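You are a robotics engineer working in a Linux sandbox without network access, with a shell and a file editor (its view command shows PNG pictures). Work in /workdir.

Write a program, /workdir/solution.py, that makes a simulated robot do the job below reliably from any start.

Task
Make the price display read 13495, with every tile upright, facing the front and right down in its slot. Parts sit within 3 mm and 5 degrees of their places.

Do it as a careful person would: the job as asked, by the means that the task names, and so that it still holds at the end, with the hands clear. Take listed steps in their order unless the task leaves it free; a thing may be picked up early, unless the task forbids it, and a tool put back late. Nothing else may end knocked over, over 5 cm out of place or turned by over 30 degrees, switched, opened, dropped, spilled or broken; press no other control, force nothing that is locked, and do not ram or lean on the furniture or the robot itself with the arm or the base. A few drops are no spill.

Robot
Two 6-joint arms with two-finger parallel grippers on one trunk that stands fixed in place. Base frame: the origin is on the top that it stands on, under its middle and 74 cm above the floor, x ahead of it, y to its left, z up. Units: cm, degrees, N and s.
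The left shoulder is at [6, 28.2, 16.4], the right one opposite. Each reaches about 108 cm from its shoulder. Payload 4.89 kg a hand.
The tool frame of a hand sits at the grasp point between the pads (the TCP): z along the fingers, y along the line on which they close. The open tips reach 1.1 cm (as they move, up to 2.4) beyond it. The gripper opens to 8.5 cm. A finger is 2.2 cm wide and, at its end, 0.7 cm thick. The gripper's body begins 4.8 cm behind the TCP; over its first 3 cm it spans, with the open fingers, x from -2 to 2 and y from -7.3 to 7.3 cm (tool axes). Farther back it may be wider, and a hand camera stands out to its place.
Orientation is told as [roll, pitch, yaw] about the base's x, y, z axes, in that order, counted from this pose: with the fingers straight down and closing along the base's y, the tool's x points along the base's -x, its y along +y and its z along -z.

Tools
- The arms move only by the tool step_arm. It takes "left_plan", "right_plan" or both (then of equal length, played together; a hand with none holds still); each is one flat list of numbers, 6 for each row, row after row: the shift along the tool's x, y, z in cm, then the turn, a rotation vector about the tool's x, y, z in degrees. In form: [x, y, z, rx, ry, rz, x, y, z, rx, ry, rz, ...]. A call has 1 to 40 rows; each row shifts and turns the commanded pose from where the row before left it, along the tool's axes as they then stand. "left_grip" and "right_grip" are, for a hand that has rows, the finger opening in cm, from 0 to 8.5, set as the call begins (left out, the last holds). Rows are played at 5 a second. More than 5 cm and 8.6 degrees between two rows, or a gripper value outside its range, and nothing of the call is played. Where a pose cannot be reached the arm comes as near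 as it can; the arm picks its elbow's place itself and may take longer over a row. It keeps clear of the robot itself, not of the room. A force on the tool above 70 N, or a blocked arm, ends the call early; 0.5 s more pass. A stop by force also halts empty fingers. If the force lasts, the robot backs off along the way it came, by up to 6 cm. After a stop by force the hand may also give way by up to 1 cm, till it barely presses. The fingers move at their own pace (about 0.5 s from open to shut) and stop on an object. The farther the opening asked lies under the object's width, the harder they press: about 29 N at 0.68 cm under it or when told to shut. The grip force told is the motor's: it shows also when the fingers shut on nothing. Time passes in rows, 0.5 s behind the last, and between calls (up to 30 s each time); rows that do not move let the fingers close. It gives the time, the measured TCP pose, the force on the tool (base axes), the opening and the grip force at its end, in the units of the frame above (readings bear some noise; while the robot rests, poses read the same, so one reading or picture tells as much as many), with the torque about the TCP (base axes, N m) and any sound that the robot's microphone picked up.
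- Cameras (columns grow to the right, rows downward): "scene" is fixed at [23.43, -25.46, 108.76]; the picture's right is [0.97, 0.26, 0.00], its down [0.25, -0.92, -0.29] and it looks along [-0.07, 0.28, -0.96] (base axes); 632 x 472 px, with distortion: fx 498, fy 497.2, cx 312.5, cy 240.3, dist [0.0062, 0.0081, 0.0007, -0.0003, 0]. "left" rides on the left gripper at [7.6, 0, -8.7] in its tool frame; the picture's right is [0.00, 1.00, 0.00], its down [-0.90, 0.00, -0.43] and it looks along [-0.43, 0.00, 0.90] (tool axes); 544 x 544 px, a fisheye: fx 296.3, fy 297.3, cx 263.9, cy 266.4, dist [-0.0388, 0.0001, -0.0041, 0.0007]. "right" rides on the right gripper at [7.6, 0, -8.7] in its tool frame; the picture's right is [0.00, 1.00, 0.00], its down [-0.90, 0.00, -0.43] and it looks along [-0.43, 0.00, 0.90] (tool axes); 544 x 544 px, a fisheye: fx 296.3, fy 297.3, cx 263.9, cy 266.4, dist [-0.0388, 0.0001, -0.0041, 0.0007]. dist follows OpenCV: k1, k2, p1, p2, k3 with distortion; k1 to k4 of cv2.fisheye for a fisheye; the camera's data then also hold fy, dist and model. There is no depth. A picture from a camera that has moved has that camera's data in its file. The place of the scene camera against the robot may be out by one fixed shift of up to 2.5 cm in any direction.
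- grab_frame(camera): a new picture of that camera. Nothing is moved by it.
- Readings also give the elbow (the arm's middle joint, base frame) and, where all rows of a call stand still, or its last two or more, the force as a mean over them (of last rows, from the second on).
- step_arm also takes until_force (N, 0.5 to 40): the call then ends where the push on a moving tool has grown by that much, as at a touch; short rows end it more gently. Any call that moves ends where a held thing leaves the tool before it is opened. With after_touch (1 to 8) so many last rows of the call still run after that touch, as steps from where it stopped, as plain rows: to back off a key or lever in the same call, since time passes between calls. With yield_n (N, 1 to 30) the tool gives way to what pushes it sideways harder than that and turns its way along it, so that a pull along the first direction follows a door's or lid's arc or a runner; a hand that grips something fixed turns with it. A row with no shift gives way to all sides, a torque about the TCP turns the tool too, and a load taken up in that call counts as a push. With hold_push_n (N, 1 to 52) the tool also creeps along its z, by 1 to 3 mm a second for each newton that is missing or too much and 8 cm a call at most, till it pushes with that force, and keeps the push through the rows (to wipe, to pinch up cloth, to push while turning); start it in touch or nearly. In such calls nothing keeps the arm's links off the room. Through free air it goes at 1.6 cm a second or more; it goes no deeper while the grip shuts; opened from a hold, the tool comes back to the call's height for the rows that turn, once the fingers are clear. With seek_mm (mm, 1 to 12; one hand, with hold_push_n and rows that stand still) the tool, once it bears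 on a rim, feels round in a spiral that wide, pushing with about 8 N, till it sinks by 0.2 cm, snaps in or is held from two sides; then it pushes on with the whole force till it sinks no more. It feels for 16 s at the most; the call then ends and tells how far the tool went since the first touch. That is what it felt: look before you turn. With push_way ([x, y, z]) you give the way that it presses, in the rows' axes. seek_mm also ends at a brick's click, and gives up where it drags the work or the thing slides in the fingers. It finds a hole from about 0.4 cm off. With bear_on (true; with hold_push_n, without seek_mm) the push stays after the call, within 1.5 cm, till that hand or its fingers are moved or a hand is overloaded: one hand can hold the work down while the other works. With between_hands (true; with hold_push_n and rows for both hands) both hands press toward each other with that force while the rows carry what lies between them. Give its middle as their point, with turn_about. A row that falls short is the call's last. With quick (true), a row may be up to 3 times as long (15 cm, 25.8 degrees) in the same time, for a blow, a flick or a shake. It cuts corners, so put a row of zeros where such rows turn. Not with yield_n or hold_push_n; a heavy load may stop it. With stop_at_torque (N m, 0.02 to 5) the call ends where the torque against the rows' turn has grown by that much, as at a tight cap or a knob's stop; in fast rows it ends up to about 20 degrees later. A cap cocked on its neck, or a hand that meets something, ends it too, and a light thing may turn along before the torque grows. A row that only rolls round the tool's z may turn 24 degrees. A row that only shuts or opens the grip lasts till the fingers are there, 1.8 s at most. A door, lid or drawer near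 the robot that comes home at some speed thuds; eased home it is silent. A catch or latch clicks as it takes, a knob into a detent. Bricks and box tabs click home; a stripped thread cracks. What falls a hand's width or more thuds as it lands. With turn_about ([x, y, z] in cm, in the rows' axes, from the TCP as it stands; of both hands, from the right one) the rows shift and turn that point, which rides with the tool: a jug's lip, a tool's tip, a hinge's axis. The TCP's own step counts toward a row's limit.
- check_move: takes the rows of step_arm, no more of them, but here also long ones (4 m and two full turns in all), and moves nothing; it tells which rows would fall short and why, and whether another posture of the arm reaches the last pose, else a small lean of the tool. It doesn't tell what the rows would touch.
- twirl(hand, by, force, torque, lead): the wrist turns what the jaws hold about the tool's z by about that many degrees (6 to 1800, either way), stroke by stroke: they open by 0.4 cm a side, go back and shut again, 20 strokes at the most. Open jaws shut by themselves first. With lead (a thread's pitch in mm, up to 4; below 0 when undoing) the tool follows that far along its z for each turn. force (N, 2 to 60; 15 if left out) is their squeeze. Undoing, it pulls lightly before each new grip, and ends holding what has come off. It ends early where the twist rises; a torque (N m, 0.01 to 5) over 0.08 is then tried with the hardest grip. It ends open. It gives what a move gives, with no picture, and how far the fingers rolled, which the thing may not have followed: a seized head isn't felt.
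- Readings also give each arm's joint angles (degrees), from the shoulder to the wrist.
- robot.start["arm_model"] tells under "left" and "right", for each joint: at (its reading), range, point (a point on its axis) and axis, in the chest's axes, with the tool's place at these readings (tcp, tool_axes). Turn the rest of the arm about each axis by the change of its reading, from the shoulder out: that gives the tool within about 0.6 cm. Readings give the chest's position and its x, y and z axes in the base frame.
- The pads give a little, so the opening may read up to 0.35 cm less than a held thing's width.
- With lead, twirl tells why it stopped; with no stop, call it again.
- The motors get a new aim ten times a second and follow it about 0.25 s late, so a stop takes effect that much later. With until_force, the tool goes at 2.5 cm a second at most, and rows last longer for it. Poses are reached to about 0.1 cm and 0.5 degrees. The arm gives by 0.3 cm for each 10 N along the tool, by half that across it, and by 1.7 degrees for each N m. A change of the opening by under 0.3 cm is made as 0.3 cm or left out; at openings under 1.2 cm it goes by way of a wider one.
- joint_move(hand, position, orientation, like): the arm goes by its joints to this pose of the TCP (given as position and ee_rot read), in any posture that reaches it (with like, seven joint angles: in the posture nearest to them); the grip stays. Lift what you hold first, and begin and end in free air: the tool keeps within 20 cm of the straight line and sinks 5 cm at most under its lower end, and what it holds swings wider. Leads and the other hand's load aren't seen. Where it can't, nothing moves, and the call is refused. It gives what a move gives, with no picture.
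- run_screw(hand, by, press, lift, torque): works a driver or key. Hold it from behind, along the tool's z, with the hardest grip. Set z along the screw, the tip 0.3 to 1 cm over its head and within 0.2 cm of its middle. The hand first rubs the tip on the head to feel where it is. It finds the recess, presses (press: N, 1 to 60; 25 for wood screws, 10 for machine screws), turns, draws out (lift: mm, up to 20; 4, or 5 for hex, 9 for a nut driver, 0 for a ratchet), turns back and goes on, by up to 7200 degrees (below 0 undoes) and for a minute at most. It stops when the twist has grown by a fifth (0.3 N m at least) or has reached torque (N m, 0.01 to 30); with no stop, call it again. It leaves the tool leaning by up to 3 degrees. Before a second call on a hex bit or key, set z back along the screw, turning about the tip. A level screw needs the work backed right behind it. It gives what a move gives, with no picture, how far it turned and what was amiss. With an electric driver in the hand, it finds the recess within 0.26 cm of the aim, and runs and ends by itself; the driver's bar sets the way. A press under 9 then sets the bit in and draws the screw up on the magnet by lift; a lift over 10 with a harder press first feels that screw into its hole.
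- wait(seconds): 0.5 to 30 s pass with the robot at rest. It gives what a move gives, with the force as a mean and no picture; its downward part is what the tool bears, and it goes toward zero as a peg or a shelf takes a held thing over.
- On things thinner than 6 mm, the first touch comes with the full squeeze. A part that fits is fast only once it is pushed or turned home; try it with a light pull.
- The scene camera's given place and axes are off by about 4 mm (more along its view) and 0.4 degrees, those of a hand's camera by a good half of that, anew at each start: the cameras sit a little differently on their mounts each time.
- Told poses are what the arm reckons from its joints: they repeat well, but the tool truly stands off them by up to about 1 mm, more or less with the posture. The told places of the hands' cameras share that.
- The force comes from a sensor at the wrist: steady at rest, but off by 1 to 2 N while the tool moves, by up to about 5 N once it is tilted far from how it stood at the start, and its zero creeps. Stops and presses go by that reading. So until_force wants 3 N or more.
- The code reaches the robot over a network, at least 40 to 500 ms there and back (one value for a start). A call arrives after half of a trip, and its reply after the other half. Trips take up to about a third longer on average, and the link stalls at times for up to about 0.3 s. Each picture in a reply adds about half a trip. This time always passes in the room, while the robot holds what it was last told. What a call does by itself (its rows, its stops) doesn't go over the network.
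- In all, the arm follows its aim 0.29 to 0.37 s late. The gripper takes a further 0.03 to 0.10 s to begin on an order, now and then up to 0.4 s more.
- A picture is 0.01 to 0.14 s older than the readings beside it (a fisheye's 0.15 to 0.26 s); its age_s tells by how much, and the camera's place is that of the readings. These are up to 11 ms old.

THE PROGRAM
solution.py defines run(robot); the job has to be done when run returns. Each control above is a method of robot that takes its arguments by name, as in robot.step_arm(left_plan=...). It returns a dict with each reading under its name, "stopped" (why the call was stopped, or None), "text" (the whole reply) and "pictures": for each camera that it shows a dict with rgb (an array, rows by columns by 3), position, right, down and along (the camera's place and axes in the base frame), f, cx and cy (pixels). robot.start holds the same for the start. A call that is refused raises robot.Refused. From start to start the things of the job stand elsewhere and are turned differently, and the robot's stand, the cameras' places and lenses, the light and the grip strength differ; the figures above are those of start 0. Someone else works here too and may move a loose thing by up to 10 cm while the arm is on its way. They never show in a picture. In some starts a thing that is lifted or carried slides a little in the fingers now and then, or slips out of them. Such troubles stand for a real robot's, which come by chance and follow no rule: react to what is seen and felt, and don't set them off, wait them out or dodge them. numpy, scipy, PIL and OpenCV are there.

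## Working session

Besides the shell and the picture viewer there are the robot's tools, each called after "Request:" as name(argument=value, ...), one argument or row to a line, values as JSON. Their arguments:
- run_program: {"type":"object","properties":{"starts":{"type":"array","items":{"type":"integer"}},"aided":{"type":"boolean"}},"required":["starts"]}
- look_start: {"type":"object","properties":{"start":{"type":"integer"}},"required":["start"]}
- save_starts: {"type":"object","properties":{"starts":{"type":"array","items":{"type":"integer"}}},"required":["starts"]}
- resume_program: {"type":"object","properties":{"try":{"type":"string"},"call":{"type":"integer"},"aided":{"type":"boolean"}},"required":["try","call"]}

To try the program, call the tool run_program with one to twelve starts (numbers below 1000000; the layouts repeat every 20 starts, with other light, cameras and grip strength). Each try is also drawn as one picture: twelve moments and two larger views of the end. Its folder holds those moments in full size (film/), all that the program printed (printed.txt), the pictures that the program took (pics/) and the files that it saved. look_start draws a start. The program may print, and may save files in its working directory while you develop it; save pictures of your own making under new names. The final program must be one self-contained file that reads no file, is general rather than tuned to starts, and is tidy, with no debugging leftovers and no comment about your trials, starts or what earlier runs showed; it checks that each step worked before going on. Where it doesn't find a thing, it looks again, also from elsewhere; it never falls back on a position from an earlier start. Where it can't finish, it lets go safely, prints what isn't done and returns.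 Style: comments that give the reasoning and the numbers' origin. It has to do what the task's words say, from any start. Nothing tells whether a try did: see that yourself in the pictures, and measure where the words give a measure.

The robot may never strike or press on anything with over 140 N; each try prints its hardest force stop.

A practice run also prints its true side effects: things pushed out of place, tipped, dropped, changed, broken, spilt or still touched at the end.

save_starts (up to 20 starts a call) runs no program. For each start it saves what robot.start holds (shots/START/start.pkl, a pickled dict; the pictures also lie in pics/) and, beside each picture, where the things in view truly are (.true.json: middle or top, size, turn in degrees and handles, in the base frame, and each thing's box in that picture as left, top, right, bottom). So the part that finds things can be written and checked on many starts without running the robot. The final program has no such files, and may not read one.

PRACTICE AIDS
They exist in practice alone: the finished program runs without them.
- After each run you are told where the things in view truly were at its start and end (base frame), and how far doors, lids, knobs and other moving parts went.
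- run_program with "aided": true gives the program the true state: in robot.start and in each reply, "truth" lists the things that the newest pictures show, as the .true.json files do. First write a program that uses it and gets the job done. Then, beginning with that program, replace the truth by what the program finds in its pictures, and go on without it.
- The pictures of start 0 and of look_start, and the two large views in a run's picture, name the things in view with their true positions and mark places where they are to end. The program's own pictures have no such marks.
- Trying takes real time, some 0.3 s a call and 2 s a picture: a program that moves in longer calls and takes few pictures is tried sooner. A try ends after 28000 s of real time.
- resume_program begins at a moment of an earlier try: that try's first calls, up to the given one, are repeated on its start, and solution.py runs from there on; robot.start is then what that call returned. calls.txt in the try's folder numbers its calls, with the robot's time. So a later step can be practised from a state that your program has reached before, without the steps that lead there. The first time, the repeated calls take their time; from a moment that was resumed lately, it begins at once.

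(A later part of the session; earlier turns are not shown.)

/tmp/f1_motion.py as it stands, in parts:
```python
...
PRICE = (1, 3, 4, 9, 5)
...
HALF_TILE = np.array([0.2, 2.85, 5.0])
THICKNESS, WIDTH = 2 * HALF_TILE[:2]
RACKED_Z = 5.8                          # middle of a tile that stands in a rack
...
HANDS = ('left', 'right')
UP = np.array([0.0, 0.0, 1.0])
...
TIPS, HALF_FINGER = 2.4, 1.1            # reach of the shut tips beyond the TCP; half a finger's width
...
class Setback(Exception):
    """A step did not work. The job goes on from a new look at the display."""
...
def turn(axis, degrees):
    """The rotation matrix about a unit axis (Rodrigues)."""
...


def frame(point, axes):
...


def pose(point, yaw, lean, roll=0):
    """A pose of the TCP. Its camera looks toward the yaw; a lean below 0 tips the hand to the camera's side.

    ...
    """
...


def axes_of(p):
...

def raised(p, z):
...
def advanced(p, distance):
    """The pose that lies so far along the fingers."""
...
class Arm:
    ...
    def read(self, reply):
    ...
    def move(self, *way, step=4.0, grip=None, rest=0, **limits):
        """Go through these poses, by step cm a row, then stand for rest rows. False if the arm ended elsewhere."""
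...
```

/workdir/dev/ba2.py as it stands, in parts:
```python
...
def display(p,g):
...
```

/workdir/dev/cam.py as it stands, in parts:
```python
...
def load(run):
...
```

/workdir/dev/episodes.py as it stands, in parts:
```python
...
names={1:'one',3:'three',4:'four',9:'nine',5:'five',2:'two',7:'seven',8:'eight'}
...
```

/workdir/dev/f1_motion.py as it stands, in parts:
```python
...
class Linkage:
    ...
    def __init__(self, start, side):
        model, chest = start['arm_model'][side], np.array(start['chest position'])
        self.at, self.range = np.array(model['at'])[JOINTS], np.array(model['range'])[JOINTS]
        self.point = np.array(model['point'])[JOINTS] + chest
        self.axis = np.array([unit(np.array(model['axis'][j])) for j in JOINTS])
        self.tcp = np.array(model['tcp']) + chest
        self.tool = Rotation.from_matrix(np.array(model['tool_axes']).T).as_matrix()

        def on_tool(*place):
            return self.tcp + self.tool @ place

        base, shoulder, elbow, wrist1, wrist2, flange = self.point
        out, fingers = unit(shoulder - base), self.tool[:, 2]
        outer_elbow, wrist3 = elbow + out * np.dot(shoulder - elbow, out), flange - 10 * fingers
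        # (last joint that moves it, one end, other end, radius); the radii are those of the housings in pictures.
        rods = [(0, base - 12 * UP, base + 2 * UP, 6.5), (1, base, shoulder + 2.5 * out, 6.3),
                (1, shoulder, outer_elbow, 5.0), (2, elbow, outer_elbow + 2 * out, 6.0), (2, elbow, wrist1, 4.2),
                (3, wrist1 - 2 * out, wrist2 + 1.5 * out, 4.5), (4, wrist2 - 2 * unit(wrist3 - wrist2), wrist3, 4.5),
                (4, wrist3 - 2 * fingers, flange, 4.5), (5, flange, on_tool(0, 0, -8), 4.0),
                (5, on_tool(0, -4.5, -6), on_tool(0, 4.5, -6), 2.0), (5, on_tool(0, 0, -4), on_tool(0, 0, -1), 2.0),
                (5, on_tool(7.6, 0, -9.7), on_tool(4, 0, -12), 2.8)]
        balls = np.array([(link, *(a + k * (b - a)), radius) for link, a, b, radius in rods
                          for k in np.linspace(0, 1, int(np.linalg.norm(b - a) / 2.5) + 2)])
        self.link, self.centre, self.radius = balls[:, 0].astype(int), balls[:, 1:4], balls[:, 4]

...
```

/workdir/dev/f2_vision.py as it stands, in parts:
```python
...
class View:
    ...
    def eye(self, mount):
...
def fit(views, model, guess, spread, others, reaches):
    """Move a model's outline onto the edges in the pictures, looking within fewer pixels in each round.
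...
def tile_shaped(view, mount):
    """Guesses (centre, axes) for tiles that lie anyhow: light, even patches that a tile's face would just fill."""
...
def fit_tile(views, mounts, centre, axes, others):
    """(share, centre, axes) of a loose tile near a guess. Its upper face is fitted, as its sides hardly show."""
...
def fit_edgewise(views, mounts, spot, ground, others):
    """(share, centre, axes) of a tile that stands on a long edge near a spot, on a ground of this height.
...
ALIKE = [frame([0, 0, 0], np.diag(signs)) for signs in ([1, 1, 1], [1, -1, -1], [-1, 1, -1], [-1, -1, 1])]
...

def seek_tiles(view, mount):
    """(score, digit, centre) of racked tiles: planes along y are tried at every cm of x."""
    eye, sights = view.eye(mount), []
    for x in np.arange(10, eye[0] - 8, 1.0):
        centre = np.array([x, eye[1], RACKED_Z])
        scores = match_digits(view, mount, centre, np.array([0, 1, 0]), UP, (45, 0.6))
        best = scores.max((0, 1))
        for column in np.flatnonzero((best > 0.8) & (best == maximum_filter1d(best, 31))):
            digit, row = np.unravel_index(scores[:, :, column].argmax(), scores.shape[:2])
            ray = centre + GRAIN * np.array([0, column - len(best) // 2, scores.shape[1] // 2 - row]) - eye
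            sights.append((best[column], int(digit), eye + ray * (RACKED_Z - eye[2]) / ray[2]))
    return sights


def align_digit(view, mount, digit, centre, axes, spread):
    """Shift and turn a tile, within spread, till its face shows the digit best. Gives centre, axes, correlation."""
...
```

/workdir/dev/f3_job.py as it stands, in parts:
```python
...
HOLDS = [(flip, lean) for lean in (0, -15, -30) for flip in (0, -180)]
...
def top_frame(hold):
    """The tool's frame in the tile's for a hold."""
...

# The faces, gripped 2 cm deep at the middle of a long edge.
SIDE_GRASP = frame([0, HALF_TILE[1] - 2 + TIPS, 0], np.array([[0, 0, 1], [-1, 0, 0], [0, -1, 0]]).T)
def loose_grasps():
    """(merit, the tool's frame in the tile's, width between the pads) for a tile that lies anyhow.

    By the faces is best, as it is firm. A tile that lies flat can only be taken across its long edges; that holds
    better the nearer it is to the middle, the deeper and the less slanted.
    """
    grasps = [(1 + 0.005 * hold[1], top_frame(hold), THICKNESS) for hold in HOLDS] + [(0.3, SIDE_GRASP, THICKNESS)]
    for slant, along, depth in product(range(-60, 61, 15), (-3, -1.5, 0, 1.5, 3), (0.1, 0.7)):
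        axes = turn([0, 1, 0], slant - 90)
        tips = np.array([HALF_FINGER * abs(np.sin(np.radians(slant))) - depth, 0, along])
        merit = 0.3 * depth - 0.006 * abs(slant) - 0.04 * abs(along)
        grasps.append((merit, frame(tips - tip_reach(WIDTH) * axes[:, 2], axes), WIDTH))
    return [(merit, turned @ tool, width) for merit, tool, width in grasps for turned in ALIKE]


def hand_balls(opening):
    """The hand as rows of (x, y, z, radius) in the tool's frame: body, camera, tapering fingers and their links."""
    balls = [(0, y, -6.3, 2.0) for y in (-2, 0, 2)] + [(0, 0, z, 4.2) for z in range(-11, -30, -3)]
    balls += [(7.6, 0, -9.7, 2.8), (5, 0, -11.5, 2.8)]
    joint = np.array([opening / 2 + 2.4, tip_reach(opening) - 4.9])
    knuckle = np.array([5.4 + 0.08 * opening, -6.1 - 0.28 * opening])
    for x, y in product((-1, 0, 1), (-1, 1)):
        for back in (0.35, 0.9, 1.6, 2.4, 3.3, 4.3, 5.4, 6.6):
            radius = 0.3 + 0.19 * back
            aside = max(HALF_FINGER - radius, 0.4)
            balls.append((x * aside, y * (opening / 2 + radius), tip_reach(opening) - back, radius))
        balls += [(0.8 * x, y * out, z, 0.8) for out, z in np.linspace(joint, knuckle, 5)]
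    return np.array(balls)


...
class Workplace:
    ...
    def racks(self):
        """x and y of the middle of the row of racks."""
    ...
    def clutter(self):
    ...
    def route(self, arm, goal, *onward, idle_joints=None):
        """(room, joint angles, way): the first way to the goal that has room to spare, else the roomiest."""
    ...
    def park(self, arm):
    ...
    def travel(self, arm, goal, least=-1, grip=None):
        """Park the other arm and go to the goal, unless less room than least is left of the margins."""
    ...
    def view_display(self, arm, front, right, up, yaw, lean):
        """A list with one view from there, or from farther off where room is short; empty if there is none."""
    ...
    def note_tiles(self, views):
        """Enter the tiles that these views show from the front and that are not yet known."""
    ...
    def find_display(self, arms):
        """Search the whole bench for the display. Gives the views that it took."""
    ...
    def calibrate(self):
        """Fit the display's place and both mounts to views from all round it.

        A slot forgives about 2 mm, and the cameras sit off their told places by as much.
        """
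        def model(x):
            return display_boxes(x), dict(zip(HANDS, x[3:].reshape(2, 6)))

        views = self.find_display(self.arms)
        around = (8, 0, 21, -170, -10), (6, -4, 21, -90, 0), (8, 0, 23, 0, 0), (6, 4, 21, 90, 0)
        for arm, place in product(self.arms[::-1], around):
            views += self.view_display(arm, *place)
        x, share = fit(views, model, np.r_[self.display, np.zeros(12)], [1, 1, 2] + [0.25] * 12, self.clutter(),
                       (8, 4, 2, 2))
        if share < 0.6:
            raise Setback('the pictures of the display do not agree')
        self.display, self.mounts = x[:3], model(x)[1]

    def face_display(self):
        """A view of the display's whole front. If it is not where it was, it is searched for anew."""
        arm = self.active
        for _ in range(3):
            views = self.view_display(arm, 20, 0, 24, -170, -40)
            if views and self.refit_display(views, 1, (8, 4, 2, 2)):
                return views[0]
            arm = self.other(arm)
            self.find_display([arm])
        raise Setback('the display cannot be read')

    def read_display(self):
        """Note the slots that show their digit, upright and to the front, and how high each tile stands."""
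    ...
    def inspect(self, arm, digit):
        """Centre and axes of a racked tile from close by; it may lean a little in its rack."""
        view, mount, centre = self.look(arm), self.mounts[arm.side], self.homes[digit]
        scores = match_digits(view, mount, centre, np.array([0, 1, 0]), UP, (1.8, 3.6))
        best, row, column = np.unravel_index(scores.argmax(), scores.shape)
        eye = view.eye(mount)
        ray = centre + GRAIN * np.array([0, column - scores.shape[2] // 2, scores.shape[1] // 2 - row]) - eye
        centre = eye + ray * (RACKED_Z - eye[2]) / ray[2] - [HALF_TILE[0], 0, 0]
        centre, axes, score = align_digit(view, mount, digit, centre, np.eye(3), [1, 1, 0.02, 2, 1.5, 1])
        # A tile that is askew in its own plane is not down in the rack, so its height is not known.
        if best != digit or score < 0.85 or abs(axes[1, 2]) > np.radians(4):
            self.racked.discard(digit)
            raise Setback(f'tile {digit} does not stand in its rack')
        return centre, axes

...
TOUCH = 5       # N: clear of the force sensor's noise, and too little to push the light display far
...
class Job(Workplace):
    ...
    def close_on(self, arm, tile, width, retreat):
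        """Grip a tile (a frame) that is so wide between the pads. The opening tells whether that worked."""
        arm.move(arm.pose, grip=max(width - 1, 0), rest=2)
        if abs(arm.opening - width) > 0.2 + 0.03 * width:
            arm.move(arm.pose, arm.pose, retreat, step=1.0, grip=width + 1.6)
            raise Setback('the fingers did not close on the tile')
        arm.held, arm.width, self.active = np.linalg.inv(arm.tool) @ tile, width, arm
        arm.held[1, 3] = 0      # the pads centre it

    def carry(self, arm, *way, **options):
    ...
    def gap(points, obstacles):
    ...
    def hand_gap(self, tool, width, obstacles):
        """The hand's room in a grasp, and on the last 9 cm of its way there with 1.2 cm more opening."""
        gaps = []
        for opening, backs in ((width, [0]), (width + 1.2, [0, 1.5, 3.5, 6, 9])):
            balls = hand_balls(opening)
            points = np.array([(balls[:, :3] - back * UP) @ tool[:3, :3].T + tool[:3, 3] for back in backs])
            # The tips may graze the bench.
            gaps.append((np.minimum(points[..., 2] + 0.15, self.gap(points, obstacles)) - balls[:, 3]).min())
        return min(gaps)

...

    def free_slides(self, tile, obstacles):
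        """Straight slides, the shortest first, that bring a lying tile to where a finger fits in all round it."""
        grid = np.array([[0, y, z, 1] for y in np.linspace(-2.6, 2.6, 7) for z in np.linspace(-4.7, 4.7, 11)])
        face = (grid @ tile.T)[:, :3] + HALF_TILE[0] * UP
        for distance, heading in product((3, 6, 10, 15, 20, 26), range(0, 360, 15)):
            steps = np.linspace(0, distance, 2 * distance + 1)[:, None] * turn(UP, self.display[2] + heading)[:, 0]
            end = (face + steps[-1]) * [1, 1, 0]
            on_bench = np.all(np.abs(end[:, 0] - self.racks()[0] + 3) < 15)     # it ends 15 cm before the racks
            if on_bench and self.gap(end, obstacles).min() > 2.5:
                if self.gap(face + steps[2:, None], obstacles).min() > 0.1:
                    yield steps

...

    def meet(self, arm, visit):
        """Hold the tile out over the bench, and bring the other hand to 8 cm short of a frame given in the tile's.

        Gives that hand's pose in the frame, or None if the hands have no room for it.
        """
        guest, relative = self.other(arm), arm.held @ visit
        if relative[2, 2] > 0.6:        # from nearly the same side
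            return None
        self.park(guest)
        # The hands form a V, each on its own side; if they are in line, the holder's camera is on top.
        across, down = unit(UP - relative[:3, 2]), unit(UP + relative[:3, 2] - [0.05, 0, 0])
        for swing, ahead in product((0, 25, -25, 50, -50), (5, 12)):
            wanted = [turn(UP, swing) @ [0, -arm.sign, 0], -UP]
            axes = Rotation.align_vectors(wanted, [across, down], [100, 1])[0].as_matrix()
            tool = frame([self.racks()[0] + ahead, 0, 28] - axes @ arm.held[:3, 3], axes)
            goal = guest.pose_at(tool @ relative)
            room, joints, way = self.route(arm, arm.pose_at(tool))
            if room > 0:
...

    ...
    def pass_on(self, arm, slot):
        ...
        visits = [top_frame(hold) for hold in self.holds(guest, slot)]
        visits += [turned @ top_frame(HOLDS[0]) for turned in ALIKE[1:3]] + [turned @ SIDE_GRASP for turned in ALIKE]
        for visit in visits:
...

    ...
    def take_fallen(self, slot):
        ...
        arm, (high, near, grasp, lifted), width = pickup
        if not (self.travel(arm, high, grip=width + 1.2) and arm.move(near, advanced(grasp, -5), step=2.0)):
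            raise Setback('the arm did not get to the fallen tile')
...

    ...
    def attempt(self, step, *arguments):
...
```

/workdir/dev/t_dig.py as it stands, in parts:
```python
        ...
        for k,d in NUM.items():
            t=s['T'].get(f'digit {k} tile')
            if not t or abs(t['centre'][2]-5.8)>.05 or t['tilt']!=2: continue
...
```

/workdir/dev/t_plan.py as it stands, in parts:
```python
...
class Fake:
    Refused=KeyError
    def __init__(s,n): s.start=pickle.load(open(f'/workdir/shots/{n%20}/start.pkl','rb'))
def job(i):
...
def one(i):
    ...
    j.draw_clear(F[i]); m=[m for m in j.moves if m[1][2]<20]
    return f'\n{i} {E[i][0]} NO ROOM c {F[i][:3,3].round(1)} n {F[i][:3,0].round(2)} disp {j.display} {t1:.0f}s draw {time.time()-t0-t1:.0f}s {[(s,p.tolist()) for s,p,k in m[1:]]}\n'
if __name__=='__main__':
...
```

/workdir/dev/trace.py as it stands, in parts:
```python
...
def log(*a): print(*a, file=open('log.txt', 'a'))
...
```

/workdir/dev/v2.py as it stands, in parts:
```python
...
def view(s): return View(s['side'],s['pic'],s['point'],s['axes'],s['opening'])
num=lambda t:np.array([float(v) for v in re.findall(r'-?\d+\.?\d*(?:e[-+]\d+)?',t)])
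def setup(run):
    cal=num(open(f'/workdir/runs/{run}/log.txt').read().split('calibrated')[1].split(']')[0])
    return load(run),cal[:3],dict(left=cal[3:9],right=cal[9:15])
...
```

```bash
cd /workdir && python - <<'E'
p='/workdir/dev/f3_job.py'; s=open(p).read()
old=s[s.index("# The faces, gripped 2 cm deep at the middle of a long edge."):s.index("    for slant, along, depth in product(range(-60, 61, 15)")]
new='''def side_frame(along=0, slant=0, tip=0):
    """The tool's frame in the tile's with the faces gripped 2 cm deep at a long edge, so far along from its middle.

    The hand may slant in the tile's plane, and be tipped out of it: the pads then tip the tile as they shut.
    """
    axes = turn(UP, tip) @ turn([1, 0, 0], slant) @ np.array([[0, 0, 1], [-1, 0, 0], [0, -1, 0]]).T
    return frame([0, HALF_TILE[1] - 1, along] - (TIPS - 1) * axes[:, 2], axes)


def loose_grasps():
    """(merit, the tool's frame in the tile's, width between the pads) for a tile that lies anyhow.

    By the faces is best, as it is firm. A tile that lies flat can only be taken across its long edges; that holds
    better the nearer it is to the middle, the deeper and the less slanted.
    """
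    grasps = [(1 + 0.005 * hold[1], top_frame(hold), THICKNESS) for hold in HOLDS]
    for along, slant, tip in product((-3.5, 0, 3.5), (-30, 0, 30), range(-30, 31, 15)):
        merit = 0.3 - 0.04 * abs(along) - 0.004 * abs(slant) - 0.015 * abs(tip)
        grasps.append((merit, side_frame(along, slant, tip), THICKNESS))
'''
s=s.replace(old,new)
s=s.replace("[turned @ SIDE_GRASP for turned in ALIKE]","[turned @ side_frame() for turned in ALIKE]")
s=s.replace('''def hand_balls(opening):''','''def opening_for(width):
    """The opening with which a loose tile is come at: its place is known to some 3 mm, and it may stand askew."""
    return max(width + 1.2, 2.0)


def hand_balls(opening):''')
s=s.replace('''        arm.held, arm.width, self.active = np.linalg.inv(arm.tool) @ tile, width, arm
        arm.held[1, 3] = 0      # the pads centre it
''','''        held, pads = np.linalg.inv(arm.tool) @ tile, (TIPS - 1) * UP
        # The pads turn it square to them and centre it.
        across = held[:3, int(width == WIDTH)]
        square = Rotation.align_vectors([0, np.sign(across[1]), 0], across)[0].as_matrix()
        arm.held = frame((pads + square @ (held[:3, 3] - pads)) * [1, 0, 1], square @ held[:3, :3])
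        arm.width, self.active = width, arm
''')
s=s.replace('''on the last 9 cm of its way there with 1.2 cm more opening."""''','''on the last 9 cm of its way there."""''')
s=s.replace("((width, [0]), (width + 1.2, [0, 1.5, 3.5, 6, 9]))","((width, [0]), (opening_for(width), [0, 1.5, 3.5, 6, 9]))")
s=s.replace("self.travel(arm, high, grip=width + 1.2)","self.travel(arm, high, grip=opening_for(width))")
old=s[s.index("    def free_slides(self, tile, obstacles):"):s.index("    def meet(self, arm, visit):")]
new='''    def slides(self, tile, obstacles):
        """The straight slides that are open to a lying tile, as rows of shifts; the one to the best place first.

        A place is good if it has 4 cm of bare bench all round and lies 30 cm or more from the arms' feet.
        """
        grid = np.array([[0, y, z, 1] for y in np.linspace(-2.4, 2.4, 5) for z in np.linspace(-4.5, 4.5, 10)])
        face, distances, rated = (grid @ tile.T)[:, :3] + 0.3 * UP, np.arange(0, 26, 0.5), []
        for heading in [*range(0, 360, 15), self.display[2], self.display[2] + 180]:
            shifts = distances[:, None] * turn(UP, heading)[:, 0]
            faces, centres = face + shifts[:, None], tile[:3, 3] + shifts
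            # The bench ends 15 cm before the racks.
            free = (self.gap(faces, obstacles).min(1) > 0) & (centres[:, 0] < max(self.racks()[0] + 9, tile[0, 3]))
            to_foot = cdist(centres[:, :2], [arm.linkage.point[0, :2] for arm in self.arms]).min(1)
            merit = np.minimum(self.gap(faces * [1, 1, 0] + UP, obstacles), 4).mean(1) + 0.3 * np.minimum(to_foot, 30)
            merit = (merit - 0.02 * distances) * np.cumprod(free | (distances < 1)) * (distances > 2)
            rated.append((merit.max(), shifts[:merit.argmax() + 1]))
        return [shifts for merit, shifts in sorted(rated, key=lambda slide: -slide[0]) if merit > 0]

    def draw_clear(self, tile):
        """Draw a tile that lies too near something toward the open, under the shut fingertips."""
        def roomy(p, shift=0):
            return self.hand_gap(frame(p[:3] + shift, axes_of(p)), 0, obstacles) > 0.3

        obstacles, starts = self.obstacles(), []
        for lean, yaw, arm in product((0, -20, -40), range(-180, 180, 30), self.arms):
            start = advanced(pose(tile[:3, 3] + 0.5 * UP, yaw * arm.sign, lean), -TIPS)
            if abs(tile[2, 0]) > 0.5 and roomy(start) and self.route(arm, raised(start, 24), start)[0] > 0:
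                starts.append((arm, start))
        for shifts, (arm, start) in product(self.slides(tile, obstacles), starts):
            end = pose(start[:3] + shifts[-1], *start[3:])
            way = [raised(start, 24), raised(start, start[2] + 3), start, end, raised(end, 24)]
            if all(roomy(start, shift) for shift in shifts[::-4]) and self.route(arm, *way)[0] > 0:
                if self.travel(arm, way[0], grip=0) and arm.move(way[1], step=2.0):
                    arm.move(raised(start, start[2] - 1.5), step=0.3, until_force=TOUCH)
                    arm.move(raised(end, arm.pose[2]), step=0.7, rest=2, hold_push_n=TOUCH,
                             push_way=(-axes_of(start)[2]).tolist())
                    self.last_seen[self.digit] = arm.point
                arm.move(raised(arm.pose, 24), step=2.0)
                return

'''
s=s.replace(old,new)
old=s[s.index("        if relative[2, 2] > 0.6:        # from nearly the same side"):s.index("        self.park(guest)\n        # The hands form a V")]
new='''        own, others = hand_balls(arm.width), hand_balls(3.0)
        gaps = cdist(own[:, :3], others[:, :3] @ relative[:3, :3].T + relative[:3, 3]) - own[:, 3:] - others[:, 3]
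        if relative[2, 2] > 0.6 or gaps.min() < 0:      # from nearly the same side, or finger on finger
            return None
'''
s=s.replace(old,new)
open(p,'w').write(s)
E
cd dev && cat > poses011.py <<'E'
from v2 import *
from episodes import names
E=pickle.load(open('episodes.pkl','rb'))[:48]; F=pickle.load(open('found.pkl','rb'))[:48]
for st in (2,3,6,7,13,15,18,29):
    S,disp,M=setup(f'011_start{st}'); A=[s for s in S if s['tag']=='all']; V=[view(s) for s in A]; T={}; T0={}
    for s in S:
        T.update(s['T'])
        for k,t in s['T'].items(): T0.setdefault(k,t)
    homes={d:np.array(T0[f'digit {n} tile']['centre']) for d,n in names.items() if f'digit {n} tile' in T0}
    C=[p for v in V for p in tile_shaped(v,M[v.side])]
    for slot,d in enumerate(PRICE):
        t=T[f'digit {names[d]} tile']
        if np.linalg.norm(t['centre']-homes[d])<.3 or abs(t['centre'][2]-10)<.3: continue
        j=Job.__new__(Job); j.mounts=M; j.display=disp; j.homes=homes; j.racked=set(homes)-set(PRICE); j.heights={}
        near=sorted(C,key=lambda p:np.linalg.norm(p[0]-t['centre']))[:4]
        R=[fit_tile(V,M,*p,j.obstacles()) for p in near]+[fit_edgewise(V,M,t['centre'][:2],0,j.obstacles())]
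        R=[r for r in R if np.linalg.norm(r[1]-t['centre'])<.5]
        if not R: print(st,d,'none',t); continue
        b=max(R,key=lambda r:r[0]); j.racked=set(homes)-set(PRICE[:slot+1]); j.heights={k:0 for k in range(slot)}
        E.append((f'011_start{st}',dict(j.__dict__),[],{d:t})); F.append(frame(*b[1:]))
pickle.dump(E,open('episodes.pkl','wb')); pickle.dump(F,open('found.pkl','wb')); print(len(E))
E
export OMP_NUM_THREADS=1 OPENBLAS_NUM_THREADS=1; python poses011.py; sed -i 's/{\[(s,p.tolist()) for s,p,k in m\[1:\]\]}/{[(s[0],p[:5].tolist()) for s,p,k in m[1:]]}/' t_plan.py; python t_plan.py
```

```text
2 9 none {'name': 'digit nine tile', 'centre': [29.4, 6.8, 2.5], 'size': [5.7, 0.4, 10.0], 'yaw': 89.0, 'tilt': 79, 'foot_top_z': [1.4, 3.7]}
7 1 none {'name': 'digit one tile', 'centre': [38.7, 12.3, 6.4], 'size': [5.7, 0.4, 10.0], 'yaw': 86.0, 'tilt': 45, 'foot_top_z': [0.9, 12.0]}
7 4 none {'name': 'digit four tile', 'centre': [31.1, -19.1, 0.2], 'size': [5.7, 0.4, 10.0], 'yaw': 156.0, 'tilt': 90, 'foot_top_z': [0.0, 0.4]}
7 5 none {'name': 'digit five tile', 'centre': [39.3, 24.8, 5.8], 'size': [5.7, 0.4, 10.0], 'yaw': 90.0, 'tilt': 4, 'foot_top_z': [0.8, 10.8]}
13 1 none {'name': 'digit one tile', 'centre': [19.2, 9.0, 2.3], 'size': [5.7, 0.4, 10.0], 'yaw': 1.0, 'tilt': 93, 'foot_top_z': [0.0, 4.6]}
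13 4 none {'name': 'digit four tile', 'centre': [17.8, 5.5, 3.4], 'size': [5.7, 0.4, 10.0], 'yaw': -82.0, 'tilt': 131, 'foot_top_z': [0.0, 6.9]}
15 1 none {'name': 'digit one tile', 'centre': [27.4, 8.7, 3.3], 'size': [5.7, 0.4, 10.0], 'yaw': 78.0, 'tilt': 50, 'foot_top_z': [-0.1, 6.7]}
15 3 none {'name': 'digit three tile', 'centre': [32.4, 37.7, 5.7], 'size': [5.7, 0.4, 10.0], 'yaw': -88.0, 'tilt': 90, 'foot_top_z': [2.8, 8.5]}
15 9 none {'name': 'digit nine tile', 'centre': [29.6, 2.1, 1.7], 'size': [5.7, 0.4, 10.0], 'yaw': -12.0, 'tilt': 91, 'foot_top_z': [0.0, 3.4]}
29 5 none {'name': 'digit five tile', 'centre': [24.6, 22.7, 2.2], 'size': [5.7, 0.4, 10.0], 'yaw': 76.0, 'tilt': 68, 'foot_top_z': [0.0, 4.4]}
75
0 P5.7 1s; 1 P5.7 1s; 2 P5.7 1s; 
3 013_start10 NO ROOM c [23.7 43.6  0.2] n [ 0. -0. -1.] disp [17.17  8.1  95.71] 1s draw 5s []
; 4 P0.4 0s; 5 P5.7 1s; 6 P5.7 1s; 7 P0.4 0s; 8 P5.7 1s; 9 P5.7 1s; 10 P0.4 0s; 11 P5.7 1s; 12 P5.7 1s; 
13 013_start9 NO ROOM c [21.3 -5.7  1.6] n [0. 0. 1.] disp [15.34  7.05 94.39] 0s draw 1s [('l', [21.3, -5.7, 3.0, -180.0, 0.0]), ('l', [22.2, -17.2, 3.0, -180.0, 0.0])]
; 14 P5.7 1s; 
15 013_start9 NO ROOM c [21.3 -5.7  1.5] n [0.01 0.01 1.  ] disp [15.34  7.05 94.39] 1s draw 1s [('l', [21.3, -5.7, 2.9, -180.0, 0.0]), ('l', [22.1, -17.2, 2.9, -180.0, 0.0])]
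; 16 P0.4 1s; 17 P5.7 1s; 18 P0.4 0s; 19 P5.7 1s; 20 P5.7 1s; 21 P5.7 0s; 22 P5.7 0s; 23 -; 
24 014_start16 NO ROOM c [37.3 25.4  1.1] n [-0.04 -0.17 -0.98] disp [30.9   4.4  83.47] 1s draw 1s [('l', [38.1, 26.7, 2.0, -120.0, -40.0]), ('l', [36.0, 34.5, 2.0, -120.0, -40.0])]
; 25 P0.4 1s; 26 P0.4 0s; 27 P0.4 0s; 28 P5.7 1s; 29 P5.7 0s; 30 P5.7 1s; 31 P0.4 0s; 32 P0.4 0s; 33 P5.7 1s; 34 P5.7 1s; 
35 014_start9 NO ROOM c [ 20.4 -11.7   2.2] n [ 0.16 -0.02 -0.99] disp [15.34  7.03 94.36] 2s draw 1s [('r', [20.9, -12.4, 3.4, 120.0, -20.0]), ('r', [21.3, -18.4, 3.4, 120.0, -20.0])]
; 36 P5.7 1s; 37 P5.7 1s; 
38 016_start41 NO ROOM c [30.9 20.3  2. ] n [ 0.64  0.01 -0.77] disp [23.6   6.96 91.32] 0s draw 0s []
; 39 P5.7 0s; 40 P0.4 0s; 41 P0.4 1s; 42 P5.7 1s; 
43 016_start45 NO ROOM c [36.  15.6  2.3] n [ 0.71 -0.   -0.7 ] disp [24.43 -1.2  77.04] 0s draw 0s []
; 44 P5.7 0s; 45 P5.7 1s; 46 P5.7 1s; 47 P5.7 0s; 48 P0.4 0s; 49 P0.4 0s; 50 P0.4 1s; 51 P0.4 0s; 52 P0.4 1s; 53 P0.4 1s; 54 P5.7 1s; 55 P5.7 1s; 56 P5.7 1s; 57 P0.4 0s; 58 P0.4 0s; 59 P5.7 1s; 60 P5.7 1s; 61 P5.7 0s; 62 P5.7 1s; 63 P5.7 0s; 
64 011_start13 NO ROOM c [ 16.4 -30.8   0.2] n [ 0.  0. -1.] disp [13.22 -3.41 87.85] 8s draw 4s []
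; 
65 011_start15 NO ROOM c [28.3 -5.9  1.3] n [-0.37 -0.04 -0.93] disp [22.51  6.27 83.36] 1s draw 1s [('l', [28.3, -5.9, 2.7, -180.0, 0.0]), ('l', [24.8, -18.9, 2.7, -180.0, 0.0])]
; 66 P5.7 1s; 67 P5.7 1s; 68 P0.4 0s; 69 P5.7 1s; 
70 011_start18 NO ROOM c [39.3 22.5  1.6] n [ 0.48  0.   -0.88] disp [28.02  5.65 79.72] 1s draw 1s [('l', [39.3, 22.5, 3.0, 150.0, 0.0]), ('l', [39.3, 48.0, 3.0, 150.0, 0.0])]
; 71 P5.7 1s; 72 P5.7 1s; 73 P5.7 1s; 74 P5.7 1s
```

```bash
cd /workdir && python - <<'E'
p='/workdir/dev/f3_job.py'; s=open(p).read()
s=s.replace('''        for lean, yaw, arm in product((0, -20, -40), range(-180, 180, 30), self.arms):
            start = advanced(pose(tile[:3, 3] + 0.5 * UP, yaw * arm.sign, lean), -TIPS)
''','''        for aside, lean, yaw, arm in product((0, -1.3, 1.3), (0, -20, -40), range(-180, 180, 30), self.arms):
            start = advanced(pose(tile[:3, 3] + aside * tile[:3, 1] + 0.6 * UP, yaw * arm.sign, lean), -TIPS)
''')
open(p,'w').write(s)
E
cd dev; export OMP_NUM_THREADS=1 OPENBLAS_NUM_THREADS=1; python t_plan.py 3 38 43 24 64; cat > t_p3.py <<'E'
from t_plan import *
j=job(3); T=F[3]; ob=j.obstacles()
for a in j.arms:
  for yaw in range(-180,180,30):
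    out=[]
    for l in (0,-20,-40,-50):
        st=advanced(pose(T[:3,3]-1.3*T[:3,1]+.6*UP,yaw,l),-TIPS)
        out.append((float(round(j.route(a,raised(st,24),st)[0],1)),float(round(j.hand_gap(frame(st[:3],axes_of(st)),0,ob),1))))
    print(a.side,yaw,out)
E
python t_p3.py
```

```text
3 013_start10 NO ROOM c [23.7 43.6  0.2] n [ 0. -0. -1.] disp [17.17  8.1  95.71] 0s draw 10s []
; 
38 016_start41 NO ROOM c [30.9 20.3  2. ] n [ 0.64  0.01 -0.77] disp [23.6   6.96 91.32] 0s draw 1s [('l', [31.9, 20.4, 4.3, -150.0, 0.0]), ('l', [32.1, 11.4, 4.3, -150.0, 0.0])]
; 
43 016_start45 NO ROOM c [36.  15.6  2.3] n [ 0.71 -0.   -0.7 ] disp [24.43 -1.2  77.04] 0s draw 1s [('l', [35.1, 15.6, 2.9, -180.0, 0.0]), ('l', [35.1, 1.1, 2.9, -180.0, 0.0])]
; 
24 014_start16 NO ROOM c [37.3 25.4  1.1] n [-0.04 -0.17 -0.98] disp [30.9   4.4  83.47] 0s draw 3s [('l', [38.1, 26.7, 2.1, -120.0, -40.0]), ('l', [36.0, 34.5, 2.1, -120.0, -40.0])]
; 
64 011_start13 NO ROOM c [ 16.4 -30.8   0.2] n [ 0.  0. -1.] disp [13.22 -3.41 87.85] 8s draw 9s []

left -180 [(-inf, 0.9), (-inf, 0.7), (-inf, 0.4), (-inf, -0.1)]
left -150 [(-inf, 0.9), (-inf, 0.7), (-inf, 0.2), (-inf, -0.5)]
left -120 [(-inf, 0.9), (-inf, 0.7), (-inf, 0.4), (-inf, -0.2)]
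left -90 [(-inf, 0.9), (-inf, 0.7), (-inf, 0.4), (-inf, 0.1)]
left -60 [(-inf, 0.9), (-inf, 0.7), (-inf, 0.4), (-inf, 0.1)]
left -30 [(-inf, 0.9), (-inf, 0.7), (-inf, 0.4), (-inf, 0.1)]
left 0 [(-inf, 0.9), (-inf, 0.7), (-inf, 0.4), (-inf, 0.1)]
left 30 [(-inf, 0.9), (-inf, 0.7), (-inf, 0.4), (-inf, 0.1)]
left 60 [(-inf, 0.9), (-inf, 0.7), (-inf, -1.2), (-inf, -1.3)]
left 90 [(-inf, 0.9), (-inf, 0.7), (-inf, 0.4), (-inf, 0.1)]
left 120 [(-inf, 0.9), (-inf, 0.5), (1.2, -1.7), (2.7, -2.7)]
left 150 [(-inf, 0.9), (-5.4, 0.7), (-2.0, 0.2), (-0.9, -0.5)]
right -180 [(-inf, 0.9), (-inf, 0.7), (-inf, 0.4), (-inf, -0.1)]
right -150 [(-inf, 0.9), (-inf, 0.7), (-inf, 0.2), (-inf, -0.5)]
right -120 [(-inf, 0.9), (-inf, 0.7), (-inf, 0.4), (-inf, -0.2)]
right -90 [(-inf, 0.9), (-inf, 0.7), (-inf, 0.4), (-inf, 0.1)]
right -60 [(-inf, 0.9), (-inf, 0.7), (-inf, 0.4), (-inf, 0.1)]
right -30 [(-inf, 0.9), (-inf, 0.7), (-inf, 0.4), (-inf, 0.1)]
right 0 [(-inf, 0.9), (-8.4, 0.7), (-13.5, 0.4), (-14.4, 0.1)]
right 30 [(-inf, 0.9), (-6.4, 0.7), (-14.1, 0.4), (-14.3, 0.1)]
right 60 [(-inf, 0.9), (-4.3, 0.7), (-7.5, -1.2), (-7.4, -1.3)]
right 90 [(-inf, 0.9), (-2.5, 0.7), (-4.5, 0.4), (-4.4, 0.1)]
right 120 [(-inf, 0.9), (-1.1, 0.5), (1.9, -1.7), (3.1, -2.7)]
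right 150 [(-inf, 0.9), (-0.4, 0.7), (2.8, 0.2), (4.2, -0.5)]
```

```bash
cd /workdir && python - <<'E'
p='/workdir/dev/f3_job.py'; s=open(p).read()
s=s.replace("product((0, -1.3, 1.3), (0, -20, -40), range(-180, 180, 30), self.arms)","product((0, -1.3, 1.3), (0, -15, -30), range(-180, 180, 30), self.arms)")
open(p,'w').write(s)
E
cd dev; export OMP_NUM_THREADS=1 OPENBLAS_NUM_THREADS=1; python t_plan.py 3 24 35| grep -v '^;'; cd ..; sed -n 50,64p runs/016_start41/calls.txt | cut -c1-150; grep -n "^tiles" runs/016_start41/log.txt
```

```text
3 013_start10 NO ROOM c [23.7 43.6  0.2] n [ 0. -0. -1.] disp [17.17  8.1  95.71] 1s draw 11s [('r', [23.5, 43.0, 1.4, 150.0, -30.0]), ('r', [21.3, 44.3, 1.4, 150.0, -30.0])]
24 014_start16 NO ROOM c [37.3 25.4  1.1] n [-0.04 -0.17 -0.98] disp [30.9   4.4  83.47] 1s draw 3s [('r', [37.9, 25.4, 2.5, 180.0, -15.0]), ('r', [35.9, 33.1, 2.5, 180.0, -15.0])]
35 014_start9 NO ROOM c [ 20.4 -11.7   2.2] n [ 0.16 -0.02 -0.99] disp [15.34  7.03 94.36] 3s draw 2s [('r', [20.8, -12.2, 3.6, 120.0, -15.0]), ('r', [21.2, -18.2, 3.6, 120.0, -15.0])]

50 126.3 s check_move
51 134.2 s step_arm
52 134.4 s grab_frame
53 136.2 s step_arm
54 139.5 s step_arm
55 141.2 s step_arm
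56 142.7 s step_arm
57 145.7 s step_arm
58 147.4 s step_arm
59 148.9 s step_arm
60 150.4 s step_arm
61 151.6 s step_arm
62 159.5 s step_arm
63 159.8 s grab_frame
64 160.8 s check_move
8:tiles {7: [34.6, 0.4, 5.8], 2: [34.5, -14.6, 5.8], 9: [34.5, -22.1, 5.8], 1: [34.9, 19.5, 5.8], 4: [34.5, -7.1, 5.8], 3: [34.4, 42.6, 5.8], 5: [34.1, 35.1, 5.8], 8: [34.9, 27.0, 5.8]}
```

```bash
cd /workdir/dev && cat > t_homes.py <<'E'
from v2 import *
from episodes import names
for st in range(40,48):
    S,disp,M=setup(f'016_start{st}'); T={}
    for s in S[:12]: T.update(s['T'])
    for name,m in (('raw',{k:np.zeros(6) for k in M}),('cal',M)):
        j=Job.__new__(Job); j.mounts=m; j.homes={}; j.racked=set(); t0=time.time(); j.note_tiles([view(s) for s in S[:4]])
        e=np.array([h-T[f'digit {names[d]} tile']['centre'] for d,h in j.homes.items()])
        print(st,name,len(e),'x',e[:,0].round(1),'y',e[:,1].round(1),round(time.time()-t0,1))
E
python t_homes.py
```

```text
40 raw 8 x [0.2 0.2 0.2 0.2 0.2 0.7 0.6 0.5] y [ 0.3  0.4  0.5  0.2  0.3  0.1 -0.1 -0.1] 1.2
40 cal 8 x [0.2 0.2 0.2 0.2 0.2 0.2 0.3 0.2] y [-0.1  0.1  0.   0.   0.  -0.   0.   0.2] 1.2
41 raw 8 x [0.8 0.3 0.3 1.1 0.3 0.2 0.3 1.1] y [ 0.1  0.2  0.2 -0.2  0.2  0.4  0.4 -0.2] 1.2
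41 cal 8 x [0.2 0.2 0.2 0.2 0.2 0.3 0.2 0.3] y [ 0.2 -0.1  0.1  0.   0.  -0.  -0.   0.1] 1.2
42 raw 8 x [0.3 0.1 0.3 0.1 0.4 0.5 0.5 0.5] y [-0.2  0.5 -0.3  0.5  0.2  0.1  0.1  0.1] 1.2
42 cal 8 x [0.2 0.2 0.2 0.2 0.2 0.3 0.3 0.3] y [0.  0.1 0.1 0.2 0.  0.1 0.  0.1] 1.2
43 raw 8 x [0.2 0.3 0.3 0.2 0.2 0.3 0.2 0.2] y [-0.  -0.1 -0.1  0.3  0.2 -0.1 -0.1  0.3] 1.2
43 cal 8 x [0.2 0.2 0.2 0.2 0.2 0.2 0.2 0.2] y [-0.   0.   0.1 -0.   0.1  0.1  0.1  0.1] 1.2
44 raw 8 x [0.5 0.1 0.2 0.3 0.1 0.1 0.1 0.1] y [ 0.2 -0.1  0.1  0.1  0.1  0.3  0.1  0. ] 1.2
44 cal 8 x [0.2 0.2 0.3 0.2 0.2 0.2 0.2 0.2] y [0.  0.1 0.1 0.3 0.1 0.2 0.3 0.3] 1.2
45 raw 8 x [ 0.4  0.   0.1  0.1  0.1 -0.1  0.4  0.4] y [0.3 0.4 0.3 0.4 0.4 0.4 0.4 0.4] 1.0
45 cal 8 x [0.2 0.1 0.2 0.1 0.1 0.2 0.2 0.3] y [-0.   0.2  0.1  0.1  0.1  0.1  0.1 -0. ] 1.2
46 raw 8 x [0.3 0.4 0.2 0.2 0.4 0.2 0.1 0.1] y [-0.3 -0.9  0.4  0.6 -1.   0.6  0.2  0.1] 1.2
46 cal 8 x [0.2 0.2 0.2 0.2 0.3 0.2 0.2 0.2] y [-0.2  0.   0.1  0.1 -0.1  0.1  0.   0.1] 1.1
47 raw 8 x [-0.1  0.4 -0.1 -0.4 -0.1 -0.2 -0.4  0.4] y [ 0.1  0.1  0.2 -0.1  0.2  0.2 -0.2  0.4] 1.2
47 cal 8 x [0.2 0.1 0.1 0.1 0.2 0.3 0.2 0.1] y [ 0.1  0.1 -0.3 -0.2  0.   0.1  0.   0.2] 1.2
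```

```bash
cd /workdir && python - <<'E'
p='/workdir/dev/f3_job.py'; s=open(p).read()
old=s[s.index("        views = self.find_display(self.arms)\n        around"):s.index("    def face_display(self):")]
new='''        far = self.find_display(self.arms)
        around = (8, 0, 21, -170, -10), (6, -4, 21, -90, 0), (8, 0, 23, 0, 0), (6, 4, 21, 90, 0)
        near = [view for arm, place in product(self.arms[::-1], around) for view in self.view_display(arm, *place)]
        x, share = fit(far + near, model, np.r_[self.display, np.zeros(12)], [1, 1, 2] + [0.25] * 12, self.clutter(),
                       (8, 4, 2, 2))
        if share < 0.6:
            raise Setback('the pictures of the display do not agree')
        self.display, self.mounts = x[:3], model(x)[1]
        self.homes, self.racked = {}, set()     # with the mounts known, the tiles' places are good to 1 mm, not 1 cm
        self.note_tiles(far)

'''
s=s.replace(old,new); open(p,'w').write(s)
p='/workdir/dev/f2_vision.py'; s=open(p).read()
old="            sights.append((best[column], int(digit), eye + ray * (RACKED_Z - eye[2]) / ray[2]))"
new="            sights.append((best[column], int(digit), behind_face(eye, ray)))"
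assert old in s
s=s.replace(old,new).replace('''def seek_tiles(view, mount):''','''def behind_face(eye, ray):
    """The centre of a racked tile, from the ray to the middle of its face."""
    return eye + ray * (RACKED_Z - eye[2]) / ray[2] - [HALF_TILE[0], 0, 0]


def seek_tiles(view, mount):''')
open(p,'w').write(s)
p='/workdir/dev/f3_job.py'; s=open(p).read()
old='''        centre = eye + ray * (RACKED_Z - eye[2]) / ray[2] - [HALF_TILE[0], 0, 0]
        centre, axes, score = align_digit(view, mount, digit, centre, np.eye(3), [1, 1, 0.02, 2, 1.5, 1])'''
new='''        centre, axes, score = align_digit(view, mount, digit, behind_face(eye, ray), np.eye(3), [1, 1, 0.02, 2, 1.5, 1])'''
assert old in s
s=s.replace(old,new); open(p,'w').write(s)
E
cat > dev/mkresume.py <<'E'
"""mkresume.py RUN LOGLINE DIGIT : hook to resume after that log line (a move), with DIGIT lost"""
from v2 import *
from episodes import names
run,line,digit=sys.argv[1],int(sys.argv[2]),int(sys.argv[3]); n=int(run.split('start')[1])
L=open(f'/workdir/runs/{run}/log.txt').read().split('\n')
mv=[l for l in L[:line+1] if l.startswith('move')][-1]; t=float(re.search(r' t (\S+)',mv)[1])
call=[c.split()[0] for c in open(f'/workdir/runs/{run}/calls.txt') if abs(float(c.split()[1])-t)<.06 and 'step' in c][0]
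S,disp,M=setup(run); T={}
for s in S[:12]: T.update(s['T'])
homes={d:T[f'digit {k} tile']['centre'] for d,k in names.items() if f'digit {k} tile' in T}
poses={}
for l in L[:line+1]:
    if l.startswith('move'): poses[l.split()[1]]=num(l[l.index('['):l.index(']')]).tolist()
model=pickle.load(open(f'/workdir/shots/{n%20}/start.pkl','rb'))['arm_model']
model={k:{a:np.array(b).tolist() for a,b in v.items()} for k,v in model.items() if k in HANDS}
open('/workdir/dev/e_resume.py','w').write(f'''
_run=run
def run(robot):
    robot.start['arm_model']={model}
    job=Job(robot)
    for arm in job.arms: arm.pose=np.array({poses}[arm.side]); arm.aim=arm.pose[:3],axes_of(arm.pose)
    job.active=min(job.arms,key=lambda a:a.pose[2])
    job.display=np.array({disp.tolist()}); job.mounts={{k:np.array(v) for k,v in { {k:v.tolist() for k,v in M.items()} }.items()}}
    log('calibrated', np.r_[job.display,job.mounts['left'],job.mounts['right']],1,0)
    job.homes={{k:np.array(v) for k,v in {homes}.items()}}
    job.read_display(); job.racked=set(job.homes)-{{PRICE[s] for s in job.heights}}-{{{digit}}}
    job.last_seen[{digit}]=np.array({poses}[job.active.side][:3]); slot=PRICE.index({digit})
    for _ in range(6):
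        job.attempt(job.place,slot); job.read_display()
        if slot in job.heights: print('Done'); break
''')
print(run,'call',call)
E
cd dev; python mkresume.py 016_start41 58 3; cd ..; dev/build.sh dev/trace.py dev/e_resume.py
```

```text
016_start41 call 61
1464 solution.py
```

Request:
resume_program(
  try="016_start41",
  call=61,
  aided=true,
)

```text
start 41: the program ran to its end; ended at 333 s after 73 calls; force stops 0; side effects: none; picture: runs/017_start41/film.png
truly, at the start (base frame, cm): price display middle [23.6, 7.0, 6.2], turned 91.0 degrees; digit one tile middle [33.8, 19.7, 5.8], turned 90.0 degrees; digit three tile middle [34.2, 42.2, 5.8], turned 90.0 degrees; digit four tile middle [34.2, -7.3, 5.8], turned 90.0 degrees; digit nine tile middle [34.2, -22.3, 5.8], turned 90.0 degrees; digit five tile middle [33.8, 34.7, 5.8], turned 90.0 degrees; digit seven tile middle [33.8, 0.3, 5.8], turned 90.0 degrees; digit two tile middle [34.2, -14.8, 5.8], turned 90.0 degrees; digit eight tile middle [33.8, 27.2, 5.8], turned 90.0 degrees
truly, at the end (base frame, cm): price display middle [23.4, 7.0, 6.2], turned 92.0 degrees; digit one tile middle [23.9, -3.0, 10.0], turned 92.0 degrees; digit three tile middle [23.8, 3.3, 10.0], turned 92.0 degrees; digit four tile middle [34.2, -7.3, 5.8], turned 90.0 degrees; digit nine tile middle [34.2, -22.3, 5.8], turned 90.0 degrees; digit five tile middle [33.8, 34.7, 5.8], turned 90.0 degrees; digit seven tile middle [33.8, 0.3, 5.8], turned 90.0 degrees; digit eight tile middle [33.8, 27.2, 5.8], turned 90.0 degrees; digit two tile middle [34.2, -14.8, 5.8], turned 90.0 degrees
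Setback: the fingers had no room beside tile 3
Done
```

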